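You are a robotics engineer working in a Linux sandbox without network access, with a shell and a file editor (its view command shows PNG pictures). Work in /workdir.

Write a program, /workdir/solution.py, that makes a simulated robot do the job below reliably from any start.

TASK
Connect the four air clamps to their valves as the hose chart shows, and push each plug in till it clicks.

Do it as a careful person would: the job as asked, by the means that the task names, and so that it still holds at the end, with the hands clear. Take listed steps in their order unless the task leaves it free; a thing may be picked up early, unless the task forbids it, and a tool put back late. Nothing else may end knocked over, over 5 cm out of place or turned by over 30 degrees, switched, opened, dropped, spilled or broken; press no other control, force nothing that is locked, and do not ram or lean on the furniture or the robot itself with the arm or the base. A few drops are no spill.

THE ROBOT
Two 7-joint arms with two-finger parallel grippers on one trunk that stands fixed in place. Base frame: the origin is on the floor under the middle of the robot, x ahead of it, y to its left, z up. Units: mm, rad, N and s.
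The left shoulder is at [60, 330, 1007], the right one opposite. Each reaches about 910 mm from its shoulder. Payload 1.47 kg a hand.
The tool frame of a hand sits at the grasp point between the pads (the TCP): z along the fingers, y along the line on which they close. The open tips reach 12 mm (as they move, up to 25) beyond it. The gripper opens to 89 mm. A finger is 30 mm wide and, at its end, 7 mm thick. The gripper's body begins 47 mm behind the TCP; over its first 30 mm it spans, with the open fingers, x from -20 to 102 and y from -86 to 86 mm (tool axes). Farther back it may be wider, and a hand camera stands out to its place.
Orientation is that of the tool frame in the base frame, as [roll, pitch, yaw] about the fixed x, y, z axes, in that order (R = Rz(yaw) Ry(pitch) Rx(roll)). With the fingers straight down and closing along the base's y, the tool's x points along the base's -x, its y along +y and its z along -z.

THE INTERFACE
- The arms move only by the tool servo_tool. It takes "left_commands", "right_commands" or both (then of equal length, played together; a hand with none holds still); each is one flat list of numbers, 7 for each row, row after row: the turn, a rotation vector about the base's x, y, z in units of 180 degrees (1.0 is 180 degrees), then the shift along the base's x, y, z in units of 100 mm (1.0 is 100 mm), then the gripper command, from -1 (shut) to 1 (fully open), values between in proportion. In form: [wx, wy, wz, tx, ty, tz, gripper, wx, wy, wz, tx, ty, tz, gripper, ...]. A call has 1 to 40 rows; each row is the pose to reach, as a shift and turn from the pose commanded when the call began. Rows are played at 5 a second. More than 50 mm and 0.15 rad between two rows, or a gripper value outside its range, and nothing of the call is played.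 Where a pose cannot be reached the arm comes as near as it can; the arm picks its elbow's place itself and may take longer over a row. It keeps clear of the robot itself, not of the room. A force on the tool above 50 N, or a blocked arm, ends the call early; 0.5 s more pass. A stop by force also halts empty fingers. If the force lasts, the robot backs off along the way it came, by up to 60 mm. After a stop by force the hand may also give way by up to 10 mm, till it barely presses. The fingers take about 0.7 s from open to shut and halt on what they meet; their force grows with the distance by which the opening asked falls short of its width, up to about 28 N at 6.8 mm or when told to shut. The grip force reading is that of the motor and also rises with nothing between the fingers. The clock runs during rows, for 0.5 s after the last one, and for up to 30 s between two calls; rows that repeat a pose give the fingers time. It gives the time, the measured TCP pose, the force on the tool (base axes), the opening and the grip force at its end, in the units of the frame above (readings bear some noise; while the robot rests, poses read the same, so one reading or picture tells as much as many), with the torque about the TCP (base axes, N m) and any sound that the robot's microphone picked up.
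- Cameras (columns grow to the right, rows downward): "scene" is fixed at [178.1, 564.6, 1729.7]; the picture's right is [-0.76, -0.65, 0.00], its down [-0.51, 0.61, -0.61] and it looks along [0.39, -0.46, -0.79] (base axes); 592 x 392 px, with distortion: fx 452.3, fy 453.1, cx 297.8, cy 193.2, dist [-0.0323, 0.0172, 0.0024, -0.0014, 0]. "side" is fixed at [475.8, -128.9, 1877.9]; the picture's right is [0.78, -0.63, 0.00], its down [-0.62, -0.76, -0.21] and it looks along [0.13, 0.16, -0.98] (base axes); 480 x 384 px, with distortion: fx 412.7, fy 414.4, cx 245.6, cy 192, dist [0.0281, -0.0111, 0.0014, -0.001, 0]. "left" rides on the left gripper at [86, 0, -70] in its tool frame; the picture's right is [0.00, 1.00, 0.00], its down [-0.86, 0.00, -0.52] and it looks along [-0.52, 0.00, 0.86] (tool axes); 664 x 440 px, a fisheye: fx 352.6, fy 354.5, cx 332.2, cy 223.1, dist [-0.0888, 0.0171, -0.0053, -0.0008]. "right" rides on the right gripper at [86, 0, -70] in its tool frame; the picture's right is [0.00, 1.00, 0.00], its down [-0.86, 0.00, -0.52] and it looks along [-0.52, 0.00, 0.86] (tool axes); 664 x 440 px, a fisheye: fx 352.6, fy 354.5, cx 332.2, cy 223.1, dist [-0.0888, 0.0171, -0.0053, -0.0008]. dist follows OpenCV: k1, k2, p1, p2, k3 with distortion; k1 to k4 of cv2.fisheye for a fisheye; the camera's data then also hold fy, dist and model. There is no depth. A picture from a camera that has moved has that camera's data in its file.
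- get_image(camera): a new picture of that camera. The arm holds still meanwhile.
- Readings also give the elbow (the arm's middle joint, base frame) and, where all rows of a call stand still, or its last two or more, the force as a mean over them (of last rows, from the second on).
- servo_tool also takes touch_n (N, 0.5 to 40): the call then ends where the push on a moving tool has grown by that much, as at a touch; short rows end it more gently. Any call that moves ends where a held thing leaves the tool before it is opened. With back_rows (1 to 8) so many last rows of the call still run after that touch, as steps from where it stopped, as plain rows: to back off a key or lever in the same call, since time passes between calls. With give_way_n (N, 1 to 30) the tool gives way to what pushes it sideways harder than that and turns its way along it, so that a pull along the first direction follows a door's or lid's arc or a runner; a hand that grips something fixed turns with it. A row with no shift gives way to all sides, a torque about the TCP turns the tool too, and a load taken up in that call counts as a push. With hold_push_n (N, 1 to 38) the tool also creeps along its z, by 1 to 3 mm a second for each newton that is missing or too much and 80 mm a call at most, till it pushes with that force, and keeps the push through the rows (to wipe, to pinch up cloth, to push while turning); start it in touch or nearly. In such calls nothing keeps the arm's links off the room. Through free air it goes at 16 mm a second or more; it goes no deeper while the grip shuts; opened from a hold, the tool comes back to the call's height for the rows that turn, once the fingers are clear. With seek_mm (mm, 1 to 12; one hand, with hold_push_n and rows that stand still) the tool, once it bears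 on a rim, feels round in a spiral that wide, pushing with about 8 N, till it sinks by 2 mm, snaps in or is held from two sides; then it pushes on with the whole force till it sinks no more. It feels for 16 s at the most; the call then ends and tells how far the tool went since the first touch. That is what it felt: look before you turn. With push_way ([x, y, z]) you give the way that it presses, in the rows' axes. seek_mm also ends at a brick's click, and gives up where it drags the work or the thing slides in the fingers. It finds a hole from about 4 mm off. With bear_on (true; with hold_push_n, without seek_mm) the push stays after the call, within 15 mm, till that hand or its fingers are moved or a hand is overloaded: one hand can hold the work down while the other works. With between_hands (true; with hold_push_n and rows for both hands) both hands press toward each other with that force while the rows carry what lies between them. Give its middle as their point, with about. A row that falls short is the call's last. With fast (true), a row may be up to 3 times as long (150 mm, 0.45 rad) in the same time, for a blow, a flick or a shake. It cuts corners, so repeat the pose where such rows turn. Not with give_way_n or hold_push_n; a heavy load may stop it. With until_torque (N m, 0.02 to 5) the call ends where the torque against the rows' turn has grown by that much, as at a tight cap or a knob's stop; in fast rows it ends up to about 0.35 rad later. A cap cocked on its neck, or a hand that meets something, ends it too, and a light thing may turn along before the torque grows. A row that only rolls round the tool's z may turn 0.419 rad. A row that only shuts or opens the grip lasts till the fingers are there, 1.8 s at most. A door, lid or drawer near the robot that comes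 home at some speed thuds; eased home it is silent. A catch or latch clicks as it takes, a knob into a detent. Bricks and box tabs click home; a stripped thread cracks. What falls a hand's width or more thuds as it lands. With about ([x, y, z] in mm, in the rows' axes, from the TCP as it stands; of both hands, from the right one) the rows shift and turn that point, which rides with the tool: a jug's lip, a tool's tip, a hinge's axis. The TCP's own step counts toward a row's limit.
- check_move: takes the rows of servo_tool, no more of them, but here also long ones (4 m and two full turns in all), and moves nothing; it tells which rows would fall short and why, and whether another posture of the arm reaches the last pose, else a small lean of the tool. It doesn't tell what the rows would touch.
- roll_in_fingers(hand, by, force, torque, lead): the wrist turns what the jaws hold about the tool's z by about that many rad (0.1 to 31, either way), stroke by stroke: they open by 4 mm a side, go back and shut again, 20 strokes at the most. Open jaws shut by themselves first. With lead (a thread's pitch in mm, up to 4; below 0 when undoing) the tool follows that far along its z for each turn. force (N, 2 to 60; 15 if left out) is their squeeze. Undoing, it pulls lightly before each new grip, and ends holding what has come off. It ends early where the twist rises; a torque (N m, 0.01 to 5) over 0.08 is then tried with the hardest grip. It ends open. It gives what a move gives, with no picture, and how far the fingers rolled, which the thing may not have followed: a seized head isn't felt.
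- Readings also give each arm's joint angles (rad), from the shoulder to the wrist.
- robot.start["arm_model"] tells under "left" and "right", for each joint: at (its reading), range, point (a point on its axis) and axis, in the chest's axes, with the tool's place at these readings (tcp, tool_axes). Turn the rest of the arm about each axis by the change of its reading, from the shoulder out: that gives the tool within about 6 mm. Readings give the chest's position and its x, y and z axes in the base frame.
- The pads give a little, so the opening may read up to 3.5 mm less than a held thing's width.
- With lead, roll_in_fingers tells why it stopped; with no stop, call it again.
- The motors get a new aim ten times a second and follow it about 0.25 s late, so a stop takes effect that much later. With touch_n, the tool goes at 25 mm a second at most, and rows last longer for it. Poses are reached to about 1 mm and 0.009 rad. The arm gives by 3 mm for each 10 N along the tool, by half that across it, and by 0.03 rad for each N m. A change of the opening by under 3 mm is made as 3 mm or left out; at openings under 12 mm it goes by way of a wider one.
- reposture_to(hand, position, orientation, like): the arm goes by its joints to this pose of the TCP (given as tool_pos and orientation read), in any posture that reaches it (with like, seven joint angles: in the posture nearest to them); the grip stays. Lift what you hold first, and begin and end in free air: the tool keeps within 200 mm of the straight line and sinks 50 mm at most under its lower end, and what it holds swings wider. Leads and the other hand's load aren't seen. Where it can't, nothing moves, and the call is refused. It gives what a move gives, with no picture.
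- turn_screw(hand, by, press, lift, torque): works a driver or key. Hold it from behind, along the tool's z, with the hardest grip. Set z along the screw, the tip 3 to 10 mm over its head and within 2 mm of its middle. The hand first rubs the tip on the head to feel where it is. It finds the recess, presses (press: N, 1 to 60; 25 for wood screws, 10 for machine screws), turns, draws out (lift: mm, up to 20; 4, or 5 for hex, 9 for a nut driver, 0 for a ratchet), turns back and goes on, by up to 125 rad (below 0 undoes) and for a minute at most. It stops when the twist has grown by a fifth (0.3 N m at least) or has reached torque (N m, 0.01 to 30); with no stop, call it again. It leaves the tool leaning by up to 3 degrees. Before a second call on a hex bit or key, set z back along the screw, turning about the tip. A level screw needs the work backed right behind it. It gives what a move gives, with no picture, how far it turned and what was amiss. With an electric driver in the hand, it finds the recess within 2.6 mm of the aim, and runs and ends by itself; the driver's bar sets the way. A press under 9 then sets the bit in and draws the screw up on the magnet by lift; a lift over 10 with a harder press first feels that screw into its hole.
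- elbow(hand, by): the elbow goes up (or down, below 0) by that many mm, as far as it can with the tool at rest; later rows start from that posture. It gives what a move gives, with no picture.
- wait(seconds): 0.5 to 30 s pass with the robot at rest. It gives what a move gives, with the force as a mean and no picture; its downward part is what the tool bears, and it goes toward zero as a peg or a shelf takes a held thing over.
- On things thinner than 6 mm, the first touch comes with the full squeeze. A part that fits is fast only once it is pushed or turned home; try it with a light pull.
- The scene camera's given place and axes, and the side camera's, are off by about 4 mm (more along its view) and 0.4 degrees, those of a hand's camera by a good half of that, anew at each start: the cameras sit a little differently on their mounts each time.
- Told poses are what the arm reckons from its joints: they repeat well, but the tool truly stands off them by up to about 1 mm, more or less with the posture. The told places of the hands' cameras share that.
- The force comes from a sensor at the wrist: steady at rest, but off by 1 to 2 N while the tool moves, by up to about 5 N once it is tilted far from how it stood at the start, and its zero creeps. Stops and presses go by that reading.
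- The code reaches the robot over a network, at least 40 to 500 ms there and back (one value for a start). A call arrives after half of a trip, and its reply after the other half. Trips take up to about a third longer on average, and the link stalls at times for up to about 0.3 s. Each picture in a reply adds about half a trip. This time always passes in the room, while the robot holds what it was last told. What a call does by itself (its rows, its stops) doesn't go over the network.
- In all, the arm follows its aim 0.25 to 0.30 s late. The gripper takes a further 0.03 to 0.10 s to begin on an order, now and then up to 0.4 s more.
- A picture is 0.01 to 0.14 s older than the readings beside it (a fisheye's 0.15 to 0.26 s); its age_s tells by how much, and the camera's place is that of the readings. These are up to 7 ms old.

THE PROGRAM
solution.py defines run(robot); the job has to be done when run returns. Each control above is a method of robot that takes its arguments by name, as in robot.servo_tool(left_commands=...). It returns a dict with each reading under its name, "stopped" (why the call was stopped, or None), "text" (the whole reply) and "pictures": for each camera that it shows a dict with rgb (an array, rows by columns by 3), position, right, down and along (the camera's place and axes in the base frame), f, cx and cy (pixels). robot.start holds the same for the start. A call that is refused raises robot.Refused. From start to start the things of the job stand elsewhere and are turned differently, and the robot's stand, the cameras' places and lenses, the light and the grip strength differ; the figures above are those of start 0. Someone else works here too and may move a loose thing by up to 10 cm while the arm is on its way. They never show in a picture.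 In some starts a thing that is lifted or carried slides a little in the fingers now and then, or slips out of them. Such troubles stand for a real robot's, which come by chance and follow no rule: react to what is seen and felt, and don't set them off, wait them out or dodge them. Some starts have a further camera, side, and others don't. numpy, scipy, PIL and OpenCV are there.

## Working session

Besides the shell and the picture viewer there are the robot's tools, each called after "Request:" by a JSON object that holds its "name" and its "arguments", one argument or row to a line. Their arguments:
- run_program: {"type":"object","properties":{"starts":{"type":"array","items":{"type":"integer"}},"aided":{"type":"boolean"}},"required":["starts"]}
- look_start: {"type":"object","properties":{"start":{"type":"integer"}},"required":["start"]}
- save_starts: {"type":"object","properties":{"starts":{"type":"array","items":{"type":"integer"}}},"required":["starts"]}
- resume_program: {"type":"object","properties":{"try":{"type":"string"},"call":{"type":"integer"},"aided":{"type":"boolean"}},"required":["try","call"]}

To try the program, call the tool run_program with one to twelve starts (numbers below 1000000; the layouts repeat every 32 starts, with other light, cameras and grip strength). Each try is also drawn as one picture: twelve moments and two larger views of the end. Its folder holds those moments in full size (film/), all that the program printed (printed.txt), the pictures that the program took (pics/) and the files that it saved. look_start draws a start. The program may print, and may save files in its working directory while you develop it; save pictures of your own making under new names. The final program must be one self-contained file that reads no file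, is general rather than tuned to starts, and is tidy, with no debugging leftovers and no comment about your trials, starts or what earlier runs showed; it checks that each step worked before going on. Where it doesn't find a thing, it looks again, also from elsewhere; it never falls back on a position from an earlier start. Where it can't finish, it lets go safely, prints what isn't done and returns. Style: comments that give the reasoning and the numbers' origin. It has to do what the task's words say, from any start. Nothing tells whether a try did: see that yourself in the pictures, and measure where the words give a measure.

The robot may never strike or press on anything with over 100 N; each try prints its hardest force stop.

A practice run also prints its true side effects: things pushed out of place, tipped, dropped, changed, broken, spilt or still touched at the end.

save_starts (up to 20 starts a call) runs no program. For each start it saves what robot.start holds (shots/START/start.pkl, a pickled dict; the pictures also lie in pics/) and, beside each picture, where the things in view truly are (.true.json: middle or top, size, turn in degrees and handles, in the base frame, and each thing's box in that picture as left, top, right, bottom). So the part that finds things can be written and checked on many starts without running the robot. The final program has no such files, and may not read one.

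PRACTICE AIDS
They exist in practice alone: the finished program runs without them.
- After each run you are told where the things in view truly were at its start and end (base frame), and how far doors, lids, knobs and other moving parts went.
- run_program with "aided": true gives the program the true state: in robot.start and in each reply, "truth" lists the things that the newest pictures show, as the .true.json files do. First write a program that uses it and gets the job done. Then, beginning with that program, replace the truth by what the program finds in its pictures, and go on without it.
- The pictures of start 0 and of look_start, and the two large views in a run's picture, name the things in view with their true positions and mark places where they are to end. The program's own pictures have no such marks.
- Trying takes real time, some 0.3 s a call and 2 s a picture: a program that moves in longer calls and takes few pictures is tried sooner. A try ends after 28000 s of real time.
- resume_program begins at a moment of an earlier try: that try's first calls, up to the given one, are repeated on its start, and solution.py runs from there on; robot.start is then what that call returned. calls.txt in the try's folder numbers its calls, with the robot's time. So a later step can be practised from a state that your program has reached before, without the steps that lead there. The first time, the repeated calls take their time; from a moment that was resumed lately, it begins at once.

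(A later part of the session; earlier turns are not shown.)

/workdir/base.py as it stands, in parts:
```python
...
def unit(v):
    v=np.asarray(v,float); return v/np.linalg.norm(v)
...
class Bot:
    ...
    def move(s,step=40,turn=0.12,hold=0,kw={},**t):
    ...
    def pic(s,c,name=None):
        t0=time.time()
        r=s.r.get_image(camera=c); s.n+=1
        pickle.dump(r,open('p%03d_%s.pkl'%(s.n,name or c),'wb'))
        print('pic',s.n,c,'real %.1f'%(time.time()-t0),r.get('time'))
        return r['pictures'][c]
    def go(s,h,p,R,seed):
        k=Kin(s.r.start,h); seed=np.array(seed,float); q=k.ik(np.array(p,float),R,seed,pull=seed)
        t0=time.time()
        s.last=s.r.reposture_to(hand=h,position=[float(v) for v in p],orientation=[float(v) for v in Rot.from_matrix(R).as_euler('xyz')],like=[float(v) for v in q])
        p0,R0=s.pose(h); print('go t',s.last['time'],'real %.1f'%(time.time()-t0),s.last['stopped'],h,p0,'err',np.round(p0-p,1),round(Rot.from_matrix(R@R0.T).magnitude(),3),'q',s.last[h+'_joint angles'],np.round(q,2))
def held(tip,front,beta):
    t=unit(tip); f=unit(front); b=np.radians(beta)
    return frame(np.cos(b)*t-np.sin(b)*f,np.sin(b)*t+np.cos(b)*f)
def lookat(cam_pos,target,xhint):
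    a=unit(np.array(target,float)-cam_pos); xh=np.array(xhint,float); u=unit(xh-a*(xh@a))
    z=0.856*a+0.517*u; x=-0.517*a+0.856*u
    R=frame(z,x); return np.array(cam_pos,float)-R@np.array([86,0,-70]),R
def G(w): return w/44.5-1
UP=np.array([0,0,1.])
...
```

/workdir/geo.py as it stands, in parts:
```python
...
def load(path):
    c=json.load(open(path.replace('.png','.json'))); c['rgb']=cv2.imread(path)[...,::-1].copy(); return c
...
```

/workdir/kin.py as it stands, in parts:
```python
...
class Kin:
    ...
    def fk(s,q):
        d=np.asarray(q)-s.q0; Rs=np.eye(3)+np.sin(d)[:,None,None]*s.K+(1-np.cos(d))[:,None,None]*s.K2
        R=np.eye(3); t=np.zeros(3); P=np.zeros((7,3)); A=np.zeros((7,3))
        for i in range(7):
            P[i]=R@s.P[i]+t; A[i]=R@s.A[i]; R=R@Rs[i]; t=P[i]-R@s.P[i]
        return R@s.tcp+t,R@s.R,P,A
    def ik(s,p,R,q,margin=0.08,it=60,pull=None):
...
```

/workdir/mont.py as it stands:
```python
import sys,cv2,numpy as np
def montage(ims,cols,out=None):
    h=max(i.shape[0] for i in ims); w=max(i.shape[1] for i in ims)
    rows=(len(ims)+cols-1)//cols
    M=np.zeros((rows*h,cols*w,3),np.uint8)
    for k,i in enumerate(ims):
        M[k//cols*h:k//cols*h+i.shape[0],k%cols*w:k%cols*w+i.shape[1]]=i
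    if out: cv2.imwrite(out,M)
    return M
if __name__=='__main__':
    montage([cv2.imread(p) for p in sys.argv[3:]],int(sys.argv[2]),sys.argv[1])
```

```bash
cd /workdir; cat runs/007*/printed.txt | cut -c1-200; python3 mont.py v/a.png 3 $(ls runs/007*/pics/*.png | tail -6)
```

```text
move 5 t 80.8 real 0.8 None []
   right [608.8 -58.  823.9] err [0.9 0.3 0.5] 0.002 F [-1.1, -0.5, -0.9] w 25.1 0.1 q [0.812, 0.483, -0.36, 2.053, -0.492, 0.195, -2.15]
move 1 t 81.7 real 0.5 None []
   right [607.8 -58.6 823.2] err [-0.1 -0.3 -0.2] 0.007 F [-0.9, -0.3, -0.8] w 25.1 0.0 q [0.798, 0.48, -0.347, 2.056, -0.483, 0.194, -2.161]
pic 1 left real 0.9 None
move 1 t 83.5 real 1.3 None []
   right [608.2 -58.5 823.6] err [ 0.3 -0.2  0.2] 0.005 F [-0.7, -1.1, -0.2] w 11.2 27.8 q [0.81, 0.482, -0.361, 2.056, -0.497, 0.192, -2.152]
pic 2 left real 0.9 None
pic 3 right real 0.9 None
0 [608.1, -58.5, 823.6] [-3.14, 0.527, -3.136] [-2.3, -1.7, 2.8] [-0.04, -0.23, 0.0] 11.2 [('stopped', None), ('time', 85.1)] chest axes: [[1.0, 0.0, 0.0001], [0.0, 1.0, 0.0], [-0.0001, 
1 [608.1, -58.5, 823.6] [-3.14, 0.529, -3.138] [-3.0, -2.1, 4.3] [-0.05, -0.22, -0.02] 11.2 [('stopped', None), ('time', 86.2)] chest axes: [[1.0, 0.0, 0.0001], [0.0, 1.0, 0.0], [-0.0001, 
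2 [608.0, -58.5, 823.6] [3.141, 0.53, -3.138] [-4.7, -3.0, 7.2] [-0.06, -0.25, -0.02] 11.2 [('stopped', None), ('time', 87.3)] chest axes: [[1.0, 0.0, 0.0002], [0.0, 1.0, 0.0], [-0.0002, 
3 [608.0, -58.4, 823.5] [3.141, 0.53, -3.14] [-5.4, -3.3, 8.9] [-0.09, -0.23, -0.03] 11.2 [('stopped', None), ('time', 88.4)] chest axes: [[1.0, 0.0, 0.0003], [0.0, 1.0, 0.0001], [-0.000
4 [608.0, -58.3, 823.4] [-3.141, 0.533, -3.14] [-7.2, -4.2, 11.8] [-0.09, -0.26, -0.04] 11.2 [('stopped', None), ('time', 89.5)] chest axes: [[1.0, 0.0, 0.0004], [0.0, 1.0, 0.0001], [-0.000
5 [608.0, -58.3, 823.2] [3.141, 0.534, 3.142] [-7.8, -4.7, 13.1] [-0.1, -0.26, -0.03] 11.2 [('stopped', None), ('time', 90.7)] chest axes: [[1.0, 0.0, 0.0004], [0.0, 1.0, 0.0001], [-0.000
6 [608.0, -58.2, 822.9] [3.141, 0.534, 3.142] [-8.6, -4.9, 14.8] [-0.16, -0.26, -0.07] 11.2 [('stopped', None), ('time', 91.8)] chest axes: [[1.0, 0.0, 0.0005], [0.0, 1.0, 0.0001], [-0.000
7 [608.1, -58.3, 822.2] [3.141, 0.536, 3.142] [-9.6, -5.4, 16.5] [-0.16, -0.29, -0.07] 11.2 [('stopped', None), ('time', 92.9)] chest axes: [[1.0, 0.0, 0.0006], [0.0, 1.0, 0.0001], [-0.000
8 [608.1, -58.0, 821.8] [3.142, 0.538, -3.141] [-10.1, -5.9, 18.4] [-0.16, -0.27, -0.07] 11.2 [('stopped', None), ('time', 94.0)] chest axes: [[1.0, 0.0, 0.0006], [0.0, 1.0, 0.0001], [-0.000
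9 [608.2, -58.0, 821.6] [3.142, 0.538, -3.141] [-10.5, -6.1, 19.5] [-0.18, -0.26, -0.09] 11.2 [('stopped', None), ('time', 95.1)] chest axes: [[1.0, 0.0, 0.0006], [0.0, 1.0, 0.0001], [-0.000
10 [608.8, -58.4, 817.4] [3.14, 0.535, -3.141] [-8.5, -5.2, 16.3] [-0.13, -0.26, -0.06] 11.2 [('stopped', None), ('time', 96.2), ('heard', 'snap')] heard: snap
11 [608.8, -58.4, 817.3] [3.14, 0.537, 3.14] [-7.5, -5.6, 17.4] [-0.14, -0.29, -0.06] 11.2 [('stopped', None), ('time', 97.4)] chest axes: [[1.0, 0.0, 0.0005], [0.0, 1.0, 0.0001], [-0.000
12 [609.0, -58.4, 817.1] [3.138, 0.541, 3.138] [-8.5, -6.5, 19.9] [-0.14, -0.31, -0.06] 11.2 [('stopped', None), ('time', 98.5)] chest axes: [[1.0, 0.0, 0.0006], [0.0, 1.0, 0.0001], [-0.000
13 [609.4, -58.2, 817.1] [3.138, 0.543, 3.138] [-9.1, -7.0, 21.3] [-0.17, -0.34, -0.08] 11.2 [('stopped', None), ('time', 99.6)] chest axes: [[1.0, 0.0, 0.0007], [0.0, 1.0, 0.0001], [-0.000
14 [609.5, -58.3, 817.0] [3.138, 0.543, 3.138] [-11.0, -7.5, 23.5] [-0.2, -0.36, -0.09] 11.2 [('stopped', None), ('time', 100.7)] chest axes: [[1.0, 0.0, 0.0007], [0.0, 1.0, 0.0001], [-0.000
15 [609.6, -58.3, 816.8] [3.138, 0.546, 3.136] [-12.5, -7.9, 26.1] [-0.21, -0.41, -0.06] 11.2 [('stopped', None), ('time', 101.8)] chest axes: [[1.0, 0.0, 0.0008], [0.0, 1.0, 0.0001], [-0.000
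16 [609.8, -58.3, 816.0] [3.138, 0.548, 3.136] [-13.1, -7.9, 27.4] [-0.24, -0.43, -0.08] 11.2 [('stopped', None), ('time', 103.0)] chest axes: [[1.0, 0.0, 0.0009], [0.0, 1.0, 0.0001], [-0.000
17 [609.8, -58.3, 816.0] [3.137, 0.55, 3.136] [-12.9, -7.5, 28.5] [-0.24, -0.44, -0.08] 11.2 [('stopped', None), ('time', 104.1)] chest axes: [[1.0, 0.0, 0.0009], [0.0, 1.0, 0.0001], [-0.000
18 [609.8, -58.3, 815.9] [3.136, 0.55, 3.135] [-16.5, -9.3, 32.6] [-0.28, -0.43, -0.11] 11.2 [('stopped', None), ('time', 105.2)] chest axes: [[1.0, 0.0, 0.0011], [0.0, 1.0, 0.0001], [-0.001
pic 4 left real 0.9 None
pic 5 right real 0.9 None
0 [609.9, -58.3, 815.9] [3.136, 0.55, 3.135] [-13.0, -7.5, 28.8] [-0.23, -0.46, -0.1] 11.2 [('stopped', None), ('time', 106.6)]
1 [609.9, -58.3, 815.9] [3.136, 0.548, 3.136] [-11.3, -6.6, 25.3] [-0.2, -0.5, -0.1] 11.2 [('stopped', None), ('time', 107.5)]
2 [609.9, -58.3, 816.0] [3.136, 0.548, 3.136] [-9.4, -6.3, 22.6] [-0.16, -0.47, -0.05] 11.2 [('stopped', None), ('time', 108.5)]
3 [609.9, -58.3, 816.0] [3.138, 0.547, 3.138] [-7.7, -5.5, 19.4] [-0.17, -0.47, -0.07] 11.2 [('stopped', None), ('time', 109.4)]
4 [610.0, -58.3, 816.0] [3.138, 0.544, 3.14] [-6.0, -4.9, 16.2] [-0.11, -0.47, -0.04] 11.2 [('stopped', None), ('time', 110.3)]
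5 [610.0, -58.4, 816.0] [3.138, 0.543, 3.14] [-4.4, -3.8, 13.1] [-0.12, -0.48, -0.03] 11.2 [('stopped', None), ('time', 111.2)]
6 [610.1, -58.4, 816.1] [3.14, 0.541, -3.142] [-2.6, -2.7, 9.9] [-0.08, -0.45, -0.01] 11.2 [('stopped', None), ('time', 112.1)]
7 [610.1, -58.4, 816.1] [3.14, 0.539, -3.14] [-1.1, -1.8, 6.9] [-0.04, -0.46, 0.0] 11.2 [('stopped', None), ('time', 113.1)]
8 [610.1, -58.4, 816.2] [3.14, 0.536, -3.138] [0.6, -0.9, 3.8] [0.0, -0.44, 0.05] 11.2 [('stopped', None), ('time', 114.0)]
9 [610.2, -58.4, 816.2] [-3.141, 0.536, -3.14] [3.4, -0.4, 0.5] [0.0, -0.45, 0.03] 11.2 [('stopped', None), ('time', 114.9)]
10 [610.2, -58.4, 816.2] [-3.141, 0.534, -3.138] [5.2, 0.3, -1.2] [0.04, -0.46, 0.05] 11.2 [('stopped', None), ('time', 115.8)]
11 [610.2, -58.4, 816.3] [-3.142, 0.532, -3.138] [6.9, 1.1, -1.0] [0.04, -0.44, 0.06] 11.2 [('stopped', None), ('time', 116.7)]
12 [610.2, -58.4, 816.4] [-3.14, 0.531, -3.137] [8.8, 1.8, -2.5] [0.06, -0.41, 0.05] 11.2 [('stopped', None), ('time', 117.6)]
13 [610.2, -58.4, 816.4] [-3.14, 0.527, -3.136] [10.3, 2.4, -5.3] [0.12, -0.39, 0.09] 11.2 [('stopped', None), ('time', 118.6)]
14 [610.0, -58.6, 817.4] [-3.14, 0.527, -3.136] [11.0, 3.0, -7.1] [0.1, -0.42, 0.06] 11.2 [('stopped', None), ('time', 119.5)]
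15 [610.2, -58.6, 819.0] [-3.138, 0.524, -3.134] [8.5, 2.8, -7.3] [0.1, -0.38, 0.06] 11.2 [('stopped', None), ('time', 120.4)]
16 [609.9, -58.6, 820.6] [-3.138, 0.525, -3.135] [6.1, 1.4, -3.4] [0.08, -0.45, 0.05] 11.2 [('stopped', None), ('time', 121.3)]
17 [607.6, -58.6, 830.3] [-3.14, 0.525, -3.136] [-1.2, -0.3, -1.3] [0.03, -0.24, 0.03] 11.2 [('stopped', None), ('time', 122.2), ('heard', 'pop')]
18 [607.7, -58.5, 832.5] [-3.14, 0.525, -3.136] [-1.4, -0.1, -1.3] [0.02, -0.26, 0.02] 11.2 [('stopped', None), ('time', 123.2)]
19 [608.0, -58.5, 835.0] [-3.14, 0.525, -3.136] [-1.4, -0.3, -1.3] [0.04, -0.25, 0.04] 11.2 [('stopped', None), ('time', 124.1)]
20 [607.9, -58.6, 836.8] [-3.14, 0.525, -3.136] [-1.4, -0.4, -1.3] [0.06, -0.26, 0.04] 11.2 [('stopped', None), ('time', 125.0)]
21 [607.8, -58.5, 838.6] [-3.14, 0.525, -3.136] [-1.1, -0.5, -1.4] [0.07, -0.23, 0.05] 11.2 [('stopped', None), ('time', 125.9)]
22 [608.0, -58.3, 840.5] [-3.14, 0.525, -3.136] [-1.1, -0.3, -1.3] [0.03, -0.22, 0.03] 11.2 [('stopped', None), ('time', 126.8)]
23 [608.0, -58.4, 842.6] [-3.14, 0.525, -3.136] [-1.0, -0.3, -1.5] [0.04, -0.23, 0.03] 11.2 [('stopped', None), ('time', 127.8)]
24 [607.8, -58.5, 844.6] [-3.14, 0.525, -3.136] [-1.2, -0.5, -1.3] [0.05, -0.23, 0.05] 11.2 [('stopped', None), ('time', 128.7)]
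25 [608.0, -58.4, 846.7] [-3.14, 0.525, -3.136] [-1.3, -0.5, -1.1] [0.06, -0.24, 0.05] 11.2 [('stopped', None), ('time', 129.6)]
26 [608.2, -58.2, 848.8] [-3.14, 0.525, -3.136] [-1.2, -0.3, -1.4] [0.03, -0.24, 0.04] 11.2 [('stopped', None), ('time', 130.5)]
27 [608.2, -58.3, 850.6] [-3.14, 0.525, -3.136] [-1.3, -0.2, -1.4] [0.03, -0.25, 0.03] 11.2 [('stopped', None), ('time', 131.4)]
28 [608.1, -58.3, 852.5] [-3.14, 0.525, -3.136] [-1.3, -0.4, -1.3] [0.04, -0.24, 0.03] 11.2 [('stopped', None), ('time', 132.3)]
29 [608.2, -58.2, 854.8] [-3.14, 0.525, -3.136] [-1.3, -0.5, -1.3] [0.06, -0.25, 0.05] 11.2 [('stopped', None), ('time', 133.3)]
30 [608.3, -58.3, 856.7] [-3.14, 0.525, -3.136] [-1.1, -0.4, -1.4] [0.05, -0.23, 0.04] 11.2 [('stopped', None), ('time', 134.2)]
31 [608.4, -58.0, 859.0] [-3.14, 0.525, -3.136] [-1.1, -0.4, -1.4] [0.04, -0.22, 0.03] 11.2 [('stopped', None), ('time', 135.1)]
pic 6 left real 1.0 None
```

View /workdir/v/a.png

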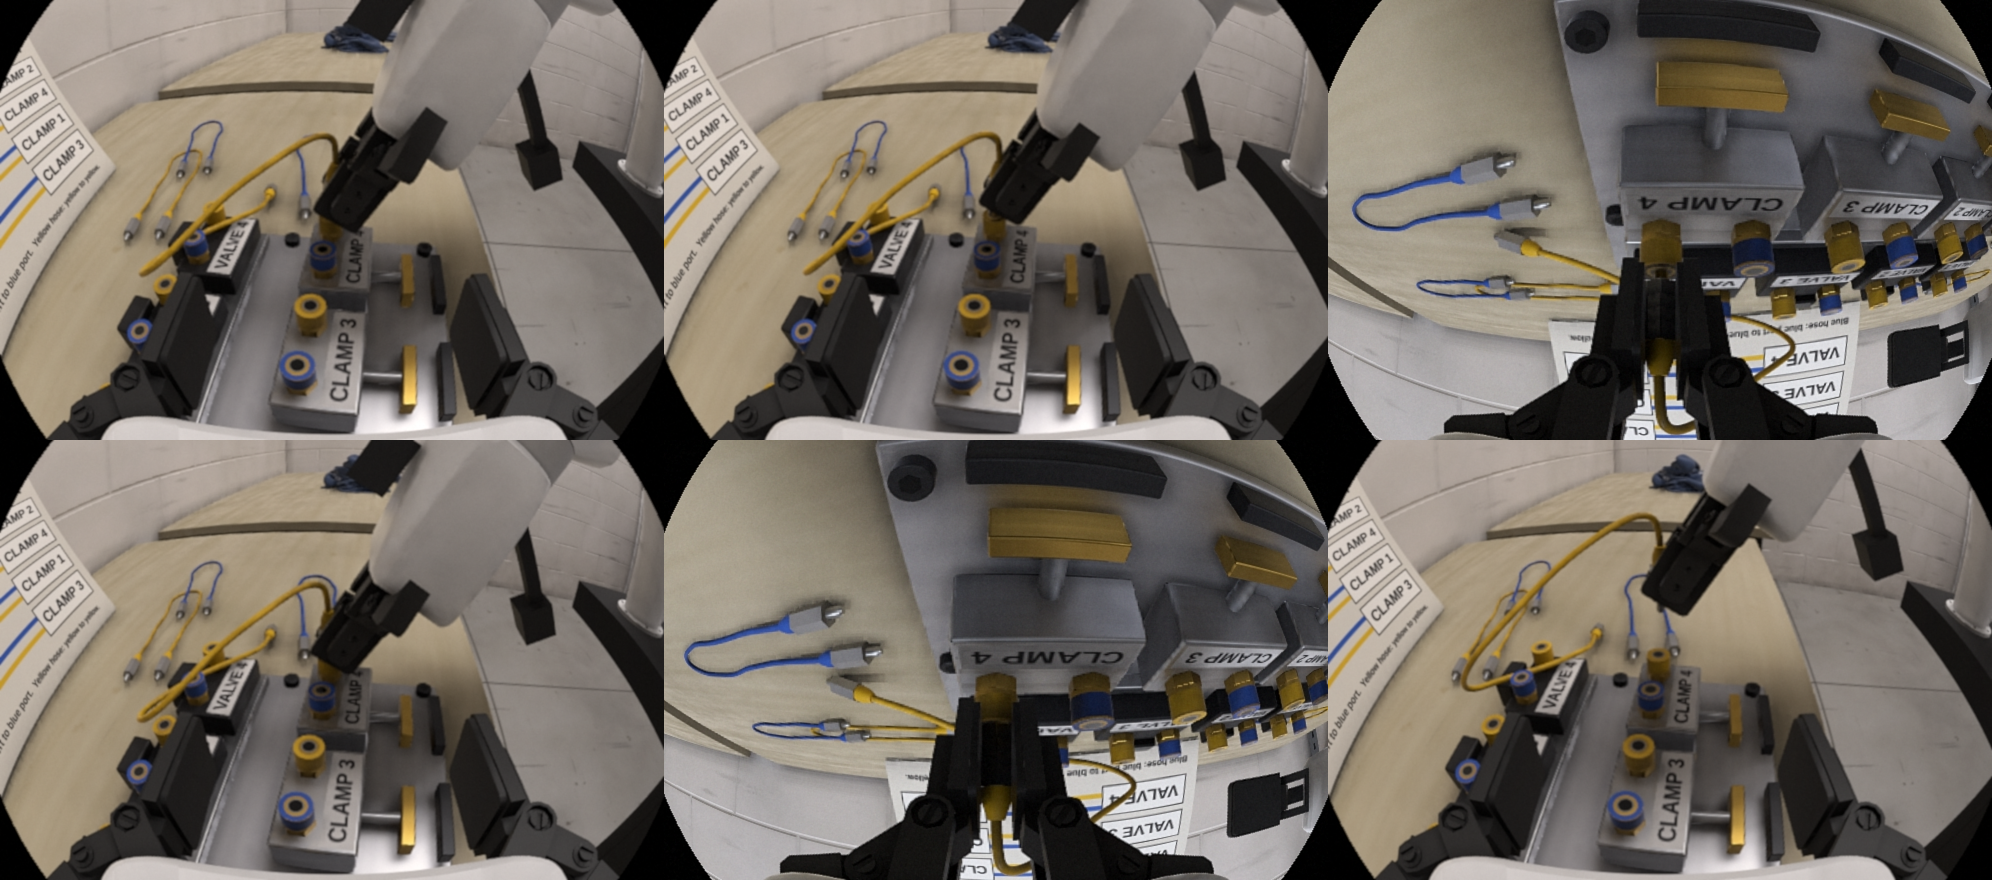

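```bash
cd /workdir; cat kin.py base.py > solution.py; cat >> solution.py <<'E'
def show(r): print(r['time'],r['right_tool_pos'],r['right_orientation'],r['right_force'],r.get('right_mean force'),r['right_moment'],r['right_width'],r['stopped'],r.get('heard'),[l for l in r['text'].split('\n') if ':' not in l or l.startswith('the ')])
def run(robot):
    b=Bot(robot)
    for f in (8,14,20):
        r=robot.servo_tool(right_commands=[0,0,0,0,0,0,-1]*12,hold_push_n=f,push_way=[0,0,-1],give_way_n=1); show(r)
        if r.get('heard'): break
    r=robot.wait(seconds=0.5); show(r)
    b.pic('left')
    r=robot.servo_tool(right_commands=[0,0,0,0,0,0,-1]*6,give_way_n=1); show(r)
    r=robot.servo_tool(right_commands=[0,0,0,0,0,0,G(20)]*3); show(r)
    b.pic('left')
E
```

```text
(no output)
```

Request:
{"name": "resume_program", "arguments": {
  "try": "005_start0",
  "call": 46
}}

```text
start 0: the program ran to its end; ended at 71 s after 8 calls; force stops 0; side effects: none; picture: runs/008_start0/film.png
truly, at the start (base frame, mm): blue hose middle [618.0, 442.0, 743.0]; blue hose plug middle [582.0, 342.0, 746.0], turned 105.0 degrees; blue hose plug middle [548.0, 360.0, 746.0], turned 52.0 degrees; yellow hose middle [549.0, -259.0, 743.0]; yellow hose plug middle [571.0, -154.0, 746.0], turned 88.0 degrees; yellow hose plug middle [533.0, -153.0, 746.0], turned 88.0 degrees; blue hose middle [664.0, -245.0, 743.0]; blue hose plug middle [660.0, -138.0, 746.0], turned 102.0 degrees; blue hose plug middle [623.0, -146.0, 746.0], turned 102.0 degrees; yellow hose middle [721.0, 461.0, 744.0]; yellow hose plug middle [724.0, 357.0, 746.0], turned -84.0 degrees; yellow hose plug middle [683.0, 364.0, 746.0], turned -109.0 degrees; blue hose middle [836.0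, 311.0, 743.0]; blue hose plug middle [817.0, 205.0, 746.0], turned 3.0 degrees; blue hose plug middle [781.0, 219.0, 746.0], turned 41.0 degrees; yellow hose middle [833.0, -189.0, 743.0]
truly, at the end (base frame, mm): blue hose middle [618.0, 442.0, 743.0]; blue hose plug middle [582.0, 342.0, 746.0], turned 105.0 degrees; blue hose plug middle [548.0, 360.0, 746.0], turned 52.0 degrees; yellow hose middle [693.0, -42.0, 815.0]; yellow hose plug middle [624.0, -58.0, 811.0], turned -2.0 degrees; yellow hose plug middle [705.0, -155.0, 749.0], turned 179.0 degrees; blue hose middle [664.0, -245.0, 743.0]; blue hose plug middle [660.0, -138.0, 746.0], turned 102.0 degrees; blue hose plug middle [623.0, -146.0, 746.0], turned 114.0 degrees; yellow hose middle [721.0, 461.0, 744.0]; yellow hose plug middle [724.0, 357.0, 746.0], turned -84.0 degrees; yellow hose plug middle [683.0, 364.0, 746.0], turned -109.0 degrees; blue hose middle [836.0, 311.0, 743.0]; blue hose plug middle [817.0, 205.0, 746.0], turned 3.0 degrees; blue hose plug middle [781.0, 219.0, 746.0], turned 41.0 degrees; yellow hose middle [833.0, -189.0, 743.0]
59.2 [602.0, -58.2, 825.6] [3.138, 0.552, 3.136] [-1.3, -0.8, 6.6] [-1.73, -1.2, 6.37] [0.04, -0.39, 0.05] 12.7 None None []
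62.3 [601.5, -58.2, 823.6] [3.136, 0.576, 3.135] [-2.3, -0.6, 13.2] [-2.71, -1.3, 12.53] [0.02, -0.53, 0.02] 12.7 None None []
65.4 [601.7, -58.5, 814.6] [3.134, 0.595, 3.133] [-1.7, -1.7, 16.9] [-1.87, -1.27, 16.82] [0.04, -0.63, 0.03] 12.7 None None []
66.6 [601.7, -58.5, 814.6] [3.134, 0.595, 3.133] [-1.5, -1.7, 16.7] [-1.58, -1.64, 16.74] [0.04, -0.63, 0.04] 12.7 None None []
pic 1 left real 0.9 None
68.8 [601.7, -58.5, 814.6] [3.135, 0.593, 3.133] [-1.6, -1.7, 16.6] [-1.53, -1.64, 16.7] [0.03, -0.63, 0.03] 12.7 None None []
70.8 [601.7, -58.5, 814.6] [3.135, 0.595, 3.133] [-1.3, -0.5, -1.3] [-1.1, -0.49, -1.06] [0.05, -0.27, 0.05] 19.5 None None []
pic 2 left real 1.1 None
```

```bash
cd /workdir; cat > t2.py <<'E'
import re,pickle,ast,glob
from kin import *; from base import *
from scipy.optimize import nnls
s=pickle.load(open('shots/0/start.pkl','rb')); k=Kin(s,'right')
rows=[]
for l in open(glob.glob('runs/007*/printed.txt')[0]):
    m=re.match(r'(\d+) (\[.*?\]) (\[.*?\]) (\[.*?\]) (\[.*?\])',l)
    if m: rows.append([np.array(ast.literal_eval(m.group(i))) for i in range(2,6)])
cmd=np.r_[-1.5*np.arange(1,20),-28.5+2*np.arange(1,33)]
q=np.array([0.81, 0.482, -0.361, 2.056, -0.497, 0.192, -2.152]); t,R,P,A=k.fk(q)
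J=np.vstack([np.cross(A,t-P).T,A.T])
p0=np.array([608.2,-58.5,823.6]); R0=Rot.from_euler('xyz',[-3.14,0.525,-3.136])
F0=np.array([-1.2,-.3,-1.3]); M0=np.array([.04,-.24,.04])
X=[];Y=[]
for (p,o,F,M),c in list(zip(rows,cmd))[:35]:
    e=np.r_[p-p0-[0,0,c],(Rot.from_euler('xyz',o)*R0.inv()).as_rotvec()]
    w=np.r_[F-F0,(M-M0)*1000]; tau=J.T@w
    W=np.array([1,1,1,300,300,300.])
    X.append(J*tau*W[:,None]); Y.append(e*W)
    print(np.round(e*W,1),np.round(tau/1000,2))
X=np.vstack(X);Y=np.concatenate(Y)
c,res=nnls(X*1e-6,Y); print('rad per kNm',c,res/np.sqrt(len(Y)))
G=np.array([[1,1,0,0,0,0,0],[0,0,1,1,1,0,0],[0,0,0,0,0,1,1.]]).T
c,res=nnls(X@G*1e-6,Y); print('grouped',c,res/np.sqrt(len(Y)))
C=J@np.diag(G@c*1e-6)@J.T; print(C[:,2]*[1,1,1,1000,1000,1000])
print((X@G@c*1e-6-Y).reshape(-1,6)[::3])
E
python3 t2.py
```

```text
[-0.1  0.   1.5  0.  -0.6  0. ] [-0.51 -1.96 -0.89 -0.97  0.03 -0.09 -0.01]
[-0.1  0.   3.   0.  -1.2 -0.6] [-0.56 -2.67 -1.06 -1.25  0.05 -0.13  0.01]
[-0.2  0.   4.5  0.6 -1.5 -0.3] [-0.59 -4.01 -1.33 -1.7   0.06 -0.21  0.  ]
[-0.2  0.1  5.9  0.6 -1.5 -0.9] [-0.58 -4.83 -1.46 -2.08  0.06 -0.28 -0.  ]
[-0.2  0.2  7.3  0.3 -2.4 -1. ] [-0.59 -6.16 -1.71 -2.5   0.08 -0.35  0.  ]
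[-0.2  0.2  8.6  0.6 -2.7 -1.2] [-0.7  -6.76 -1.92 -2.72  0.07 -0.37 -0.01]
[-0.2  0.3  9.8  0.6 -2.7 -1.2] [-0.63 -7.57 -2.01 -3.09  0.08 -0.43 -0.01]
[-0.1  0.2 10.6  0.6 -3.3 -1.2] [-0.63 -8.37 -2.16 -3.38  0.08 -0.49 -0.  ]
[-0.1  0.5 11.7  0.3 -3.9 -1.3] [-0.77 -9.32 -2.46 -3.87  0.1  -0.59 -0.  ]
[ 0.   0.5 13.   0.3 -3.9 -1.3] [-0.79 -9.85 -2.57 -4.14  0.11 -0.64  0.  ]
[ 0.6  0.1 10.3  0.8 -3.  -1. ] [-0.81 -8.42 -2.33 -3.71  0.11 -0.6   0.  ]
[ 0.6  0.1 11.7  0.8 -3.6 -1.7] [-1.3  -9.14 -2.97 -4.44  0.14 -0.75 -0.  ]
[ 0.8  0.1 13.   1.3 -4.8 -2. ] [ -1.52 -10.34  -3.41  -4.95   0.16  -0.83  -0.  ]
[ 1.2  0.3 14.5  1.3 -5.4 -2. ] [ -1.66 -11.01  -3.68  -5.23   0.16  -0.85  -0.  ]
[ 1.3  0.2 15.9  1.3 -5.4 -2. ] [ -1.43 -11.95  -3.62  -5.4    0.14  -0.88  -0.01]
[ 1.4  0.2 17.2  1.3 -6.3 -2.6] [ -1.21 -13.23  -3.63  -5.94   0.11  -1.06  -0.04]
[ 1.6  0.2 17.9  1.3 -6.9 -2.6] [ -1.07 -13.89  -3.61  -6.29   0.11  -1.16  -0.04]
[ 1.6  0.2 19.4  1.6 -7.5 -2.4] [ -0.9  -14.61  -3.56  -6.95   0.12  -1.41  -0.04]
[ 1.6  0.2 20.8  1.8 -7.5 -2.6] [ -0.94 -16.23  -3.89  -6.98   0.13  -1.26  -0.03]
[ 1.7  0.2 18.8  1.8 -7.5 -2.6] [ -0.89 -14.79  -3.58  -7.06   0.14  -1.46  -0.01]
[ 1.7  0.2 16.8  1.9 -6.9 -2.3] [ -0.86 -13.17  -3.27  -6.42   0.13  -1.35   0.  ]
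[ 1.7  0.2 14.9  1.9 -6.9 -2.3] [ -1.16 -11.9   -3.35  -5.99   0.12  -1.24  -0.02]
[ 1.7  0.2 12.9  1.3 -6.6 -2. ] [ -1.2  -10.38  -3.13  -5.4    0.12  -1.1   -0.01]
[ 1.8  0.2 10.9  1.4 -5.7 -1.4] [-1.3  -8.88 -2.96 -4.79  0.12 -0.98 -0.01]
[ 1.8  0.1  8.9  1.3 -5.4 -1.4] [-1.12 -7.45 -2.54 -4.3   0.08 -0.93 -0.02]
[ 1.9  0.1  7.   0.8 -4.8 -1.3] [-0.99 -5.99 -2.13 -3.83  0.07 -0.89 -0.02]
[ 1.9  0.1  5.   0.8 -4.2 -0.7] [-0.89 -4.62 -1.78 -3.31  0.07 -0.83 -0.01]
[ 1.9  0.1  3.1  0.8 -3.3 -0.1] [-0.81 -3.19 -1.44 -2.81  0.04 -0.78 -0.03]
[ 2.   0.1  1.1  0.3 -3.3 -1. ] [-1.31 -1.72 -1.71 -2.48  0.06 -0.66 -0.01]
[ 2.   0.1 -0.9  0.3 -2.7 -0.4] [-1.39 -1.1  -1.68 -2.58  0.08 -0.76 -0.01]
[ 2.   0.1 -2.8  0.5 -2.1 -0.3] [-1.41 -1.52 -1.76 -3.44  0.1  -1.08 -0.02]
[ 2.   0.1 -4.7  0.  -1.8 -0.3] [-1.55 -0.99 -1.8  -3.61  0.13 -1.17  0.  ]
[ 2.   0.1 -6.7  0.  -0.6  0. ] [-1.58  0.32 -1.59 -3.09  0.12 -1.09 -0.  ]
[ 1.8 -0.1 -7.7  0.  -0.6  0. ] [-1.47  1.18 -1.34 -2.73  0.12 -1.02  0.01]
[ 2.  -0.1 -8.1 -0.5  0.3  0.3] [-0.91  1.66 -0.66 -1.7   0.07 -0.73  0.01]
rad per kNm [ 0.    1.92  1.34  0.    0.    0.   84.4 ] 1.8458396632318537
grouped [1.95 0.   0.  ] 1.9682185991276473
[ 0.14  0.15  0.64  0.81 -0.77  0.  ]
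[[ 0.85 -0.04  0.7   0.83 -0.19 -0.3 ]
 [ 1.7   0.53 -0.5   1.47 -0.45  0.53]
 [ 2.4   0.99 -1.33  2.63 -0.35  0.86]
 [ 2.85  1.21 -1.98  3.85 -0.07  0.86]
 [ 2.56  0.95 -1.43  3.03  0.63  1.07]
 [ 2.5   1.94 -2.4   4.26  0.97  1.86]
 [ 2.91  3.   -2.64  5.02  0.96  2.  ]
 [ 1.85  1.65 -1.58  3.18  2.1   1.58]
 [ 0.63  0.63 -0.56  1.8   2.39  0.71]
 [-0.69 -0.14  0.47  0.51  2.01 -0.35]
 [-0.88 -1.21  4.5   0.12  1.48 -0.52]
 [-1.31 -1.78  6.38 -0.5   1.08 -0.86]]
```

```bash
cd /workdir; cat kin.py base.py > solution.py; cat >> solution.py <<'E'
def show(r): print(r['time'],r['right_tool_pos'],r['right_orientation'],r['right_force'],r['right_moment'],r['right_width'],r['stopped'],r.get('heard'))
def run(robot):
    b=Bot(robot)
    R=held([0,0,-1],[-1,0,0],30)
    p=np.array([622.8,-58.3,789+19.5])-R@np.array([-3,0,24.7])
    b.move(right=(p,R),step=20); r=b.move(right=(p,R)); F0=np.array(r['right_force'])
    r=b.move(right=(p,R,-1),hold=3)
    arm=p-np.array([60,-330,1007]); ax=unit(np.cross(UP,arm)); D=np.hypot(*arm[:2])
    for k in range(30):
        F=np.array(r['right_force'])-F0
        w=ax*1.5/D; d=np.cross(w,arm)+0.1*F*[1,1,0]
        r=robot.servo_tool(right_commands=[*map(float,w/np.pi),*map(float,d/100),-1]); show(r)
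        if r['right_force'][2]>38: break
    b.pic('left')
E
```

```text
(no output)
```

Request:
{"name": "resume_program", "arguments": {
  "try": "005_start0",
  "call": 55
}}

```text
start 0: the program ran to its end; ended at 111 s after 34 calls; force stops 0; side effects: yellow hose a is still touched; picture: runs/009_start0/film.png
truly, at the start (base frame, mm): blue hose middle [618.0, 442.0, 743.0]; blue hose plug middle [582.0, 342.0, 746.0], turned 105.0 degrees; blue hose plug middle [548.0, 360.0, 746.0], turned 52.0 degrees; yellow hose middle [549.0, -259.0, 743.0]; yellow hose plug middle [571.0, -154.0, 746.0], turned 88.0 degrees; yellow hose plug middle [533.0, -153.0, 746.0], turned 88.0 degrees; blue hose middle [664.0, -245.0, 743.0]; blue hose plug middle [660.0, -138.0, 746.0], turned 102.0 degrees; blue hose plug middle [623.0, -146.0, 746.0], turned 102.0 degrees; yellow hose middle [721.0, 461.0, 744.0]; yellow hose plug middle [724.0, 357.0, 746.0], turned -84.0 degrees; yellow hose plug middle [683.0, 364.0, 746.0], turned -109.0 degrees; blue hose middle [836.0, 311.0, 743.0]; blue hose plug middle [817.0, 205.0, 746.0], turned 3.0 degrees; blue hose plug middle [781.0, 219.0, 746.0], turned 41.0 degrees; yellow hose middle [833.0, -189.0, 743.0]
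truly, at the end (base frame, mm): blue hose middle [618.0, 442.0, 743.0]; blue hose plug middle [582.0, 342.0, 746.0], turned 105.0 degrees; blue hose plug middle [548.0, 360.0, 746.0], turned 52.0 degrees; yellow hose middle [691.0, -35.0, 803.0]; yellow hose plug middle [625.0, -58.0, 806.0], turned 30.0 degrees; yellow hose plug middle [696.0, -153.0, 750.0], turned 133.0 degrees; blue hose middle [664.0, -245.0, 743.0]; blue hose plug middle [660.0, -138.0, 746.0], turned 102.0 degrees; blue hose plug middle [623.0, -146.0, 746.0], turned 114.0 degrees; yellow hose middle [721.0, 461.0, 744.0]; yellow hose plug middle [724.0, 357.0, 746.0], turned -84.0 degrees; yellow hose plug middle [683.0, 364.0, 746.0], turned -109.0 degrees; blue hose middle [836.0, 311.0, 743.0]; blue hose plug middle [817.0, 205.0, 746.0], turned 3.0 degrees; blue hose plug middle [781.0, 219.0, 746.0], turned 41.0 degrees; yellow hose middle [833.0, -189.0, 743.0]
.1] [-3.14, 0.524, -3.138] [-0.9, -1.3, 11.9] [0.01, -0.44, 0.01] 11.2 None None
90.4 [607.7, -58.6, 827.9] [-3.14, 0.524, -3.138] [-1.8, -1.8, 13.6] [0.0, -0.41, 0.02] 11.2 None None
91.3 [607.6, -58.6, 827.8] [3.142, 0.527, -3.138] [-1.0, -1.3, 14.4] [0.01, -0.46, 0.02] 11.2 None None
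92.2 [607.6, -58.8, 827.2] [3.14, 0.529, -3.138] [-2.3, -1.9, 17.0] [-0.01, -0.44, 0.01] 11.2 None None
93.1 [607.7, -58.7, 827.0] [-3.14, 0.523, -3.136] [-1.7, -1.5, 18.1] [0.02, -0.52, 0.03] 11.2 None None
94.0 [607.6, -58.8, 826.9] [-3.142, 0.527, -3.136] [-0.6, -0.9, 18.5] [0.03, -0.58, 0.03] 11.2 None None
95.0 [607.5, -58.6, 826.5] [-3.141, 0.529, -3.136] [-2.0, -1.5, 21.1] [-0.01, -0.57, 0.01] 11.2 None None
95.9 [607.4, -58.7, 826.4] [3.14, 0.531, -3.138] [-1.3, -1.1, 22.3] [0.02, -0.59, 0.02] 11.2 None None
96.8 [607.5, -58.6, 822.6] [-3.138, 0.524, -3.131] [2.4, 0.5, 16.7] [0.08, -0.55, 0.07] 11.2 None snap
97.7 [607.5, -58.6, 822.5] [-3.138, 0.524, -3.133] [-0.1, -0.9, 20.6] [0.06, -0.5, 0.04] 11.2 None None
98.6 [607.8, -58.8, 822.6] [3.138, 0.516, -3.135] [1.4, -0.2, 20.8] [0.04, -0.54, 0.05] 11.2 None None
99.5 [607.7, -58.8, 822.6] [3.138, 0.518, -3.135] [-1.0, -0.7, 24.1] [0.02, -0.57, 0.03] 11.2 None None
100.5 [607.7, -58.8, 822.5] [3.136, 0.52, -3.135] [0.3, -0.1, 24.8] [0.04, -0.58, 0.04] 11.2 None None
101.4 [608.0, -58.5, 822.3] [-3.14, 0.518, -3.138] [-1.2, -0.9, 27.3] [0.01, -0.61, 0.03] 11.2 None None
102.3 [608.2, -58.4, 821.9] [-3.141, 0.522, -3.136] [-0.1, -0.4, 28.2] [0.03, -0.65, 0.03] 11.2 None None
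103.2 [608.7, -58.5, 821.1] [3.142, 0.523, -3.136] [0.2, -0.4, 28.5] [0.04, -0.67, 0.04] 11.2 None None
104.1 [608.9, -58.6, 819.9] [3.138, 0.52, -3.138] [1.7, -0.1, 29.0] [-0.01, -0.71, 0.02] 11.2 None None
105.0 [608.9, -58.5, 819.7] [-3.138, 0.518, -3.133] [2.6, 0.6, 29.4] [0.05, -0.73, 0.04] 11.2 None None
106.0 [608.7, -58.4, 816.9] [-3.136, 0.518, -3.129] [1.6, 0.9, 29.0] [0.06, -0.75, 0.08] 11.2 None None
106.9 [608.7, -58.4, 816.4] [-3.136, 0.518, -3.131] [1.3, 0.8, 29.5] [0.07, -0.73, 0.06] 11.2 None None
107.8 [608.7, -58.5, 815.4] [-3.138, 0.518, -3.131] [0.7, 0.5, 30.7] [0.08, -0.72, 0.04] 11.2 None None
108.7 [608.9, -58.5, 815.4] [-3.14, 0.511, -3.131] [-0.8, -0.4, 33.6] [0.02, -0.74, 0.0] 11.2 None None
109.6 [608.9, -58.5, 815.4] [-3.14, 0.511, -3.131] [-1.8, -0.9, 35.2] [0.01, -0.72, 0.01] 11.2 None None
110.5 [608.8, -58.5, 815.4] [-3.14, 0.515, -3.131] [-0.6, -1.2, 37.1] [0.0, -0.73, 0.03] 11.2 None None
pic 1 left real 1.0 None
```

```bash
cd /workdir; head -22 runs/009*/printed.txt | cut -c1-200
```

```text
move 4 t 80.6 real 0.9 None []
   right [609.  -57.9 829.2] err [1.1 0.4 0.8] 0.002 F [-1.1, -0.3, -1.1] w 25.1 0.1 q [0.81, 0.471, -0.358, 2.051, -0.483, 0.208, -2.161]
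move 1 t 81.5 real 0.5 None []
   right [607.7 -58.5 828.3] err [-0.2 -0.2 -0.1] 0.006 F [-1.2, -0.2, -1.0] w 25.1 0.0 q [0.799, 0.468, -0.346, 2.058, -0.476, 0.204, -2.171]
move 1 t 83.0 real 1.4 None []
   right [607.6 -58.7 828.1] err [-0.3 -0.4 -0.3] 0.005 F [-1.3, -0.7, -1.0] w 11.2 27.8 q [0.81, 0.469, -0.358, 2.058, -0.489, 0.202, -2.162]
83.9 [607.6, -58.7, 828.1] [-3.14, 0.525, -3.136] [-2.7, -1.3, 2.3] [0.0, -0.2, 0.02] 11.2 None None
84.8 [607.6, -58.6, 828.1] [-3.14, 0.527, -3.136] [-3.3, -1.6, 3.9] [-0.02, -0.18, 0.0] 11.2 None None
85.8 [607.8, -58.7, 828.2] [3.14, 0.52, -3.138] [-2.0, -1.1, 4.4] [-0.02, -0.27, 0.0] 11.2 None None
86.7 [607.7, -58.7, 828.2] [3.141, 0.523, -3.138] [-2.1, -0.6, 6.5] [-0.02, -0.3, 0.0] 11.2 None None
87.6 [607.6, -58.6, 828.1] [-3.14, 0.527, -3.138] [-2.8, -2.4, 9.5] [-0.07, -0.33, -0.01] 11.2 None None
88.5 [607.5, -58.7, 828.0] [3.14, 0.529, -3.138] [-1.9, -1.8, 10.2] [-0.01, -0.38, 0.01] 11.2 None None
89.4 [607.7, -58.6, 828.1] [-3.14, 0.524, -3.138] [-0.9, -1.3, 11.9] [0.01, -0.44, 0.01] 11.2 None None
90.4 [607.7, -58.6, 827.9] [-3.14, 0.524, -3.138] [-1.8, -1.8, 13.6] [0.0, -0.41, 0.02] 11.2 None None
91.3 [607.6, -58.6, 827.8] [3.142, 0.527, -3.138] [-1.0, -1.3, 14.4] [0.01, -0.46, 0.02] 11.2 None None
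92.2 [607.6, -58.8, 827.2] [3.14, 0.529, -3.138] [-2.3, -1.9, 17.0] [-0.01, -0.44, 0.01] 11.2 None None
93.1 [607.7, -58.7, 827.0] [-3.14, 0.523, -3.136] [-1.7, -1.5, 18.1] [0.02, -0.52, 0.03] 11.2 None None
94.0 [607.6, -58.8, 826.9] [-3.142, 0.527, -3.136] [-0.6, -0.9, 18.5] [0.03, -0.58, 0.03] 11.2 None None
95.0 [607.5, -58.6, 826.5] [-3.141, 0.529, -3.136] [-2.0, -1.5, 21.1] [-0.01, -0.57, 0.01] 11.2 None None
95.9 [607.4, -58.7, 826.4] [3.14, 0.531, -3.138] [-1.3, -1.1, 22.3] [0.02, -0.59, 0.02] 11.2 None None
96.8 [607.5, -58.6, 822.6] [-3.138, 0.524, -3.131] [2.4, 0.5, 16.7] [0.08, -0.55, 0.07] 11.2 None snap
97.7 [607.5, -58.6, 822.5] [-3.138, 0.524, -3.133] [-0.1, -0.9, 20.6] [0.06, -0.5, 0.04] 11.2 None None
```

```bash
cd /workdir; cat > t3.py <<'E'
import pickle
from kin import *; from base import *
s=pickle.load(open('shots/0/start.pkl','rb')); k=Kin(s,'right')
def tr(name,p,R):
    out=[]
    for q7 in (-2.5,0,2.5):
        seed=np.array([0.6,0.6,-0.3,1.6,0,1.0,q7]); out.append(k.ik(np.array(p,float),R,seed,pull=seed))
    print(name,np.round(p),*out)
for cam,tg,xh in [([500,-80,1080],[660,-50,740],[-1,0,0]),([560,-100,1020],[660,-50,790],[-1,0,0]),([600,-150,1000],[660,-50,790],[-1,-1,0]),([620,-100,1000],[660,-50,790],[0,1,0]),([640,-50,1000],[660,0,790],[1,0,0]),([620,-200,980],[660,-50,790],[0,-1,0]),
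   ([640,-330,1050],[700,-330,740],[1,0,0]),([600,-330,1050],[700,-330,740],[0,1,0]),([550,-330,1080],[700,-330,740],[-1,0,0]),([700,-330,1000],[720,-330,740],[1,0,0]),([780,-330,900],[820,-330,740],[1,0,0])]:
    tr(str(cam)+str(xh),*lookat(np.array(cam,float),tg,xh))
E
python3 t3.py
```

```text
[500, -80, 1080][-1, 0, 0] [ 578.  -73. 1002.] [ 0.54  0.42 -0.17  1.39  0.19  1.41 -2.8 ] [ 0.28  0.42  0.17  1.39  0.05  1.4  -2.72] [ 1.2   1.22 -1.84  1.29  1.37  2.03  2.97]
[560, -100, 1020][-1, 0, 0] [635. -83. 940.] [ 0.37  0.63 -0.09  1.24  0.3   1.36 -2.93] [ 0.09  0.65  0.34  1.25  0.04  1.33 -2.79] [ 0.99  1.2  -1.58  1.16  1.42  1.91  2.97]
[600, -150, 1000][-1, -1, 0] [651. -85. 926.] None [ 0.65  0.81 -0.54  1.05  0.47  1.49  2.52] [ 0.47  0.76 -0.19  1.06  0.23  1.45  2.63]
[620, -100, 1000][0, 1, 0] [ 641. -113.  892.] [ 0.31  0.46 -0.18  1.81  1.12  0.93 -2.23] [ 0.07  0.46  0.11  1.82  1.01  0.85 -2.18] [-0.38  1.5   1.77  1.    2.07 -1.2   2.07]
[640, -50, 1000][1, 0, 0] [612. -25. 896.] [ 1.44  0.58 -0.89  2.03  1.06  0.17 -0.15] [ 1.09  0.41 -0.56  2.12  0.23  0.02  0.49] [ 0.52  0.35 -0.07  2.06 -0.83  0.1   1.34]
[620, -200, 980][0, -1, 0] [ 632. -107.  922.] None [ 0.87  0.42 -0.58  1.76  0.37  0.81  1.69] [ 0.49  0.36 -0.14  1.77  0.12  0.78  1.85]
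[640, -330, 1050][1, 0, 0] [ 623. -330.  940.] [ 0.94  0.12 -0.82  2.34  0.9  -0.02 -0.75] [ 0.33  0.06 -0.29  2.41  0.23 -0.07 -0.19] [-0.33  0.07  0.28  2.41 -0.35 -0.07  0.29]
[600, -330, 1050][0, 1, 0] [ 632. -367.  951.] [ 0.15  0.31 -0.47  1.84  0.87  1.09 -2.39] [-0.02  0.29 -0.27  1.84  0.81  1.06 -2.36] None
[550, -330, 1080][-1, 0, 0] [ 626. -330. 1000.] [-0.45  0.51  0.63  1.34 -0.27  1.52 -2.97] [-0.45  0.5   0.63  1.34 -0.27  1.52 -2.97] [ 0.45  0.5  -0.63  1.34  0.27  1.52  2.97]
[700, -330, 1000][1, 0, 0] [ 671. -330.  893.] [ 0.76  0.41 -0.71  2.1   1.02  0.19 -0.78] [ 0.19  0.3  -0.16  2.18  0.28  0.05 -0.22] [-0.39  0.32  0.34  2.16 -0.59  0.08  0.47]
[780, -330, 900][1, 0, 0] [ 769. -330.  790.] [ 0.4   0.87 -0.36  1.56  1.92  0.09 -1.62] [ 0.02  0.8  -0.04  1.83 -0.09 -0.28  0.09] [ 0.26  0.91 -0.54  1.64 -1.12 -0.39  1.34]
```

```bash
cd /workdir; cat kin.py base.py > solution.py; cat >> solution.py <<'E'
def run(robot):
    b=Bot(robot)
    r=robot.servo_tool(left_commands=[0,0,0,0,0,0,-1]*6,right_commands=[0,0,0,0,0,0,-1]*6); print('GRIP',r['left_grasp_force'],r['right_grasp_force'])
    b.last=robot.servo_tool(left_commands=[0,0,0,0,0,0,1]*3,right_commands=[0,0,0,0,0,0,1]*3)
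    def look(h,cam,tg,xh,q7,pic=True):
        m=np.array([1,-1 if h=='left' else 1,1.])
        b.go(h,*lookat(cam*m,tg*m,xh*m),[0.6,0.6,-0.3,1.6,0,1.0,q7])
        if pic: robot.wait(seconds=0.5); robot.get_image(camera=h)
    import io,contextlib
    with contextlib.redirect_stdout(open('log.txt','w')):
      look('left',[450,-480,1100],[600,-480,740],[0,1,0],-2.2,False)
      for h in ('right','left'):
        look(h,[500,-80,1080],[660,-50,740],[-1,0,0],-2.6)
        look(h,[560,-80,1000],[660,-50,790],[-1,0.4,0],-2.5)
        look(h,[640,-120,1010],[660,-50,790],[0,1,0],-2.2)
        look(h,[680,-50,1020],[660,-50,790],[1,0,0],0)
        look(h,[680,-330,1060],[700,-330,740],[1,0,0],0)
        look(h,[640,-330,1020],[680,-330,740],[0,1,0],-2.2)
        look(h,[450,-480,1100],[600,-480,740],[0,1,0],-2.2,False)
E
```

```text
(no output)
```

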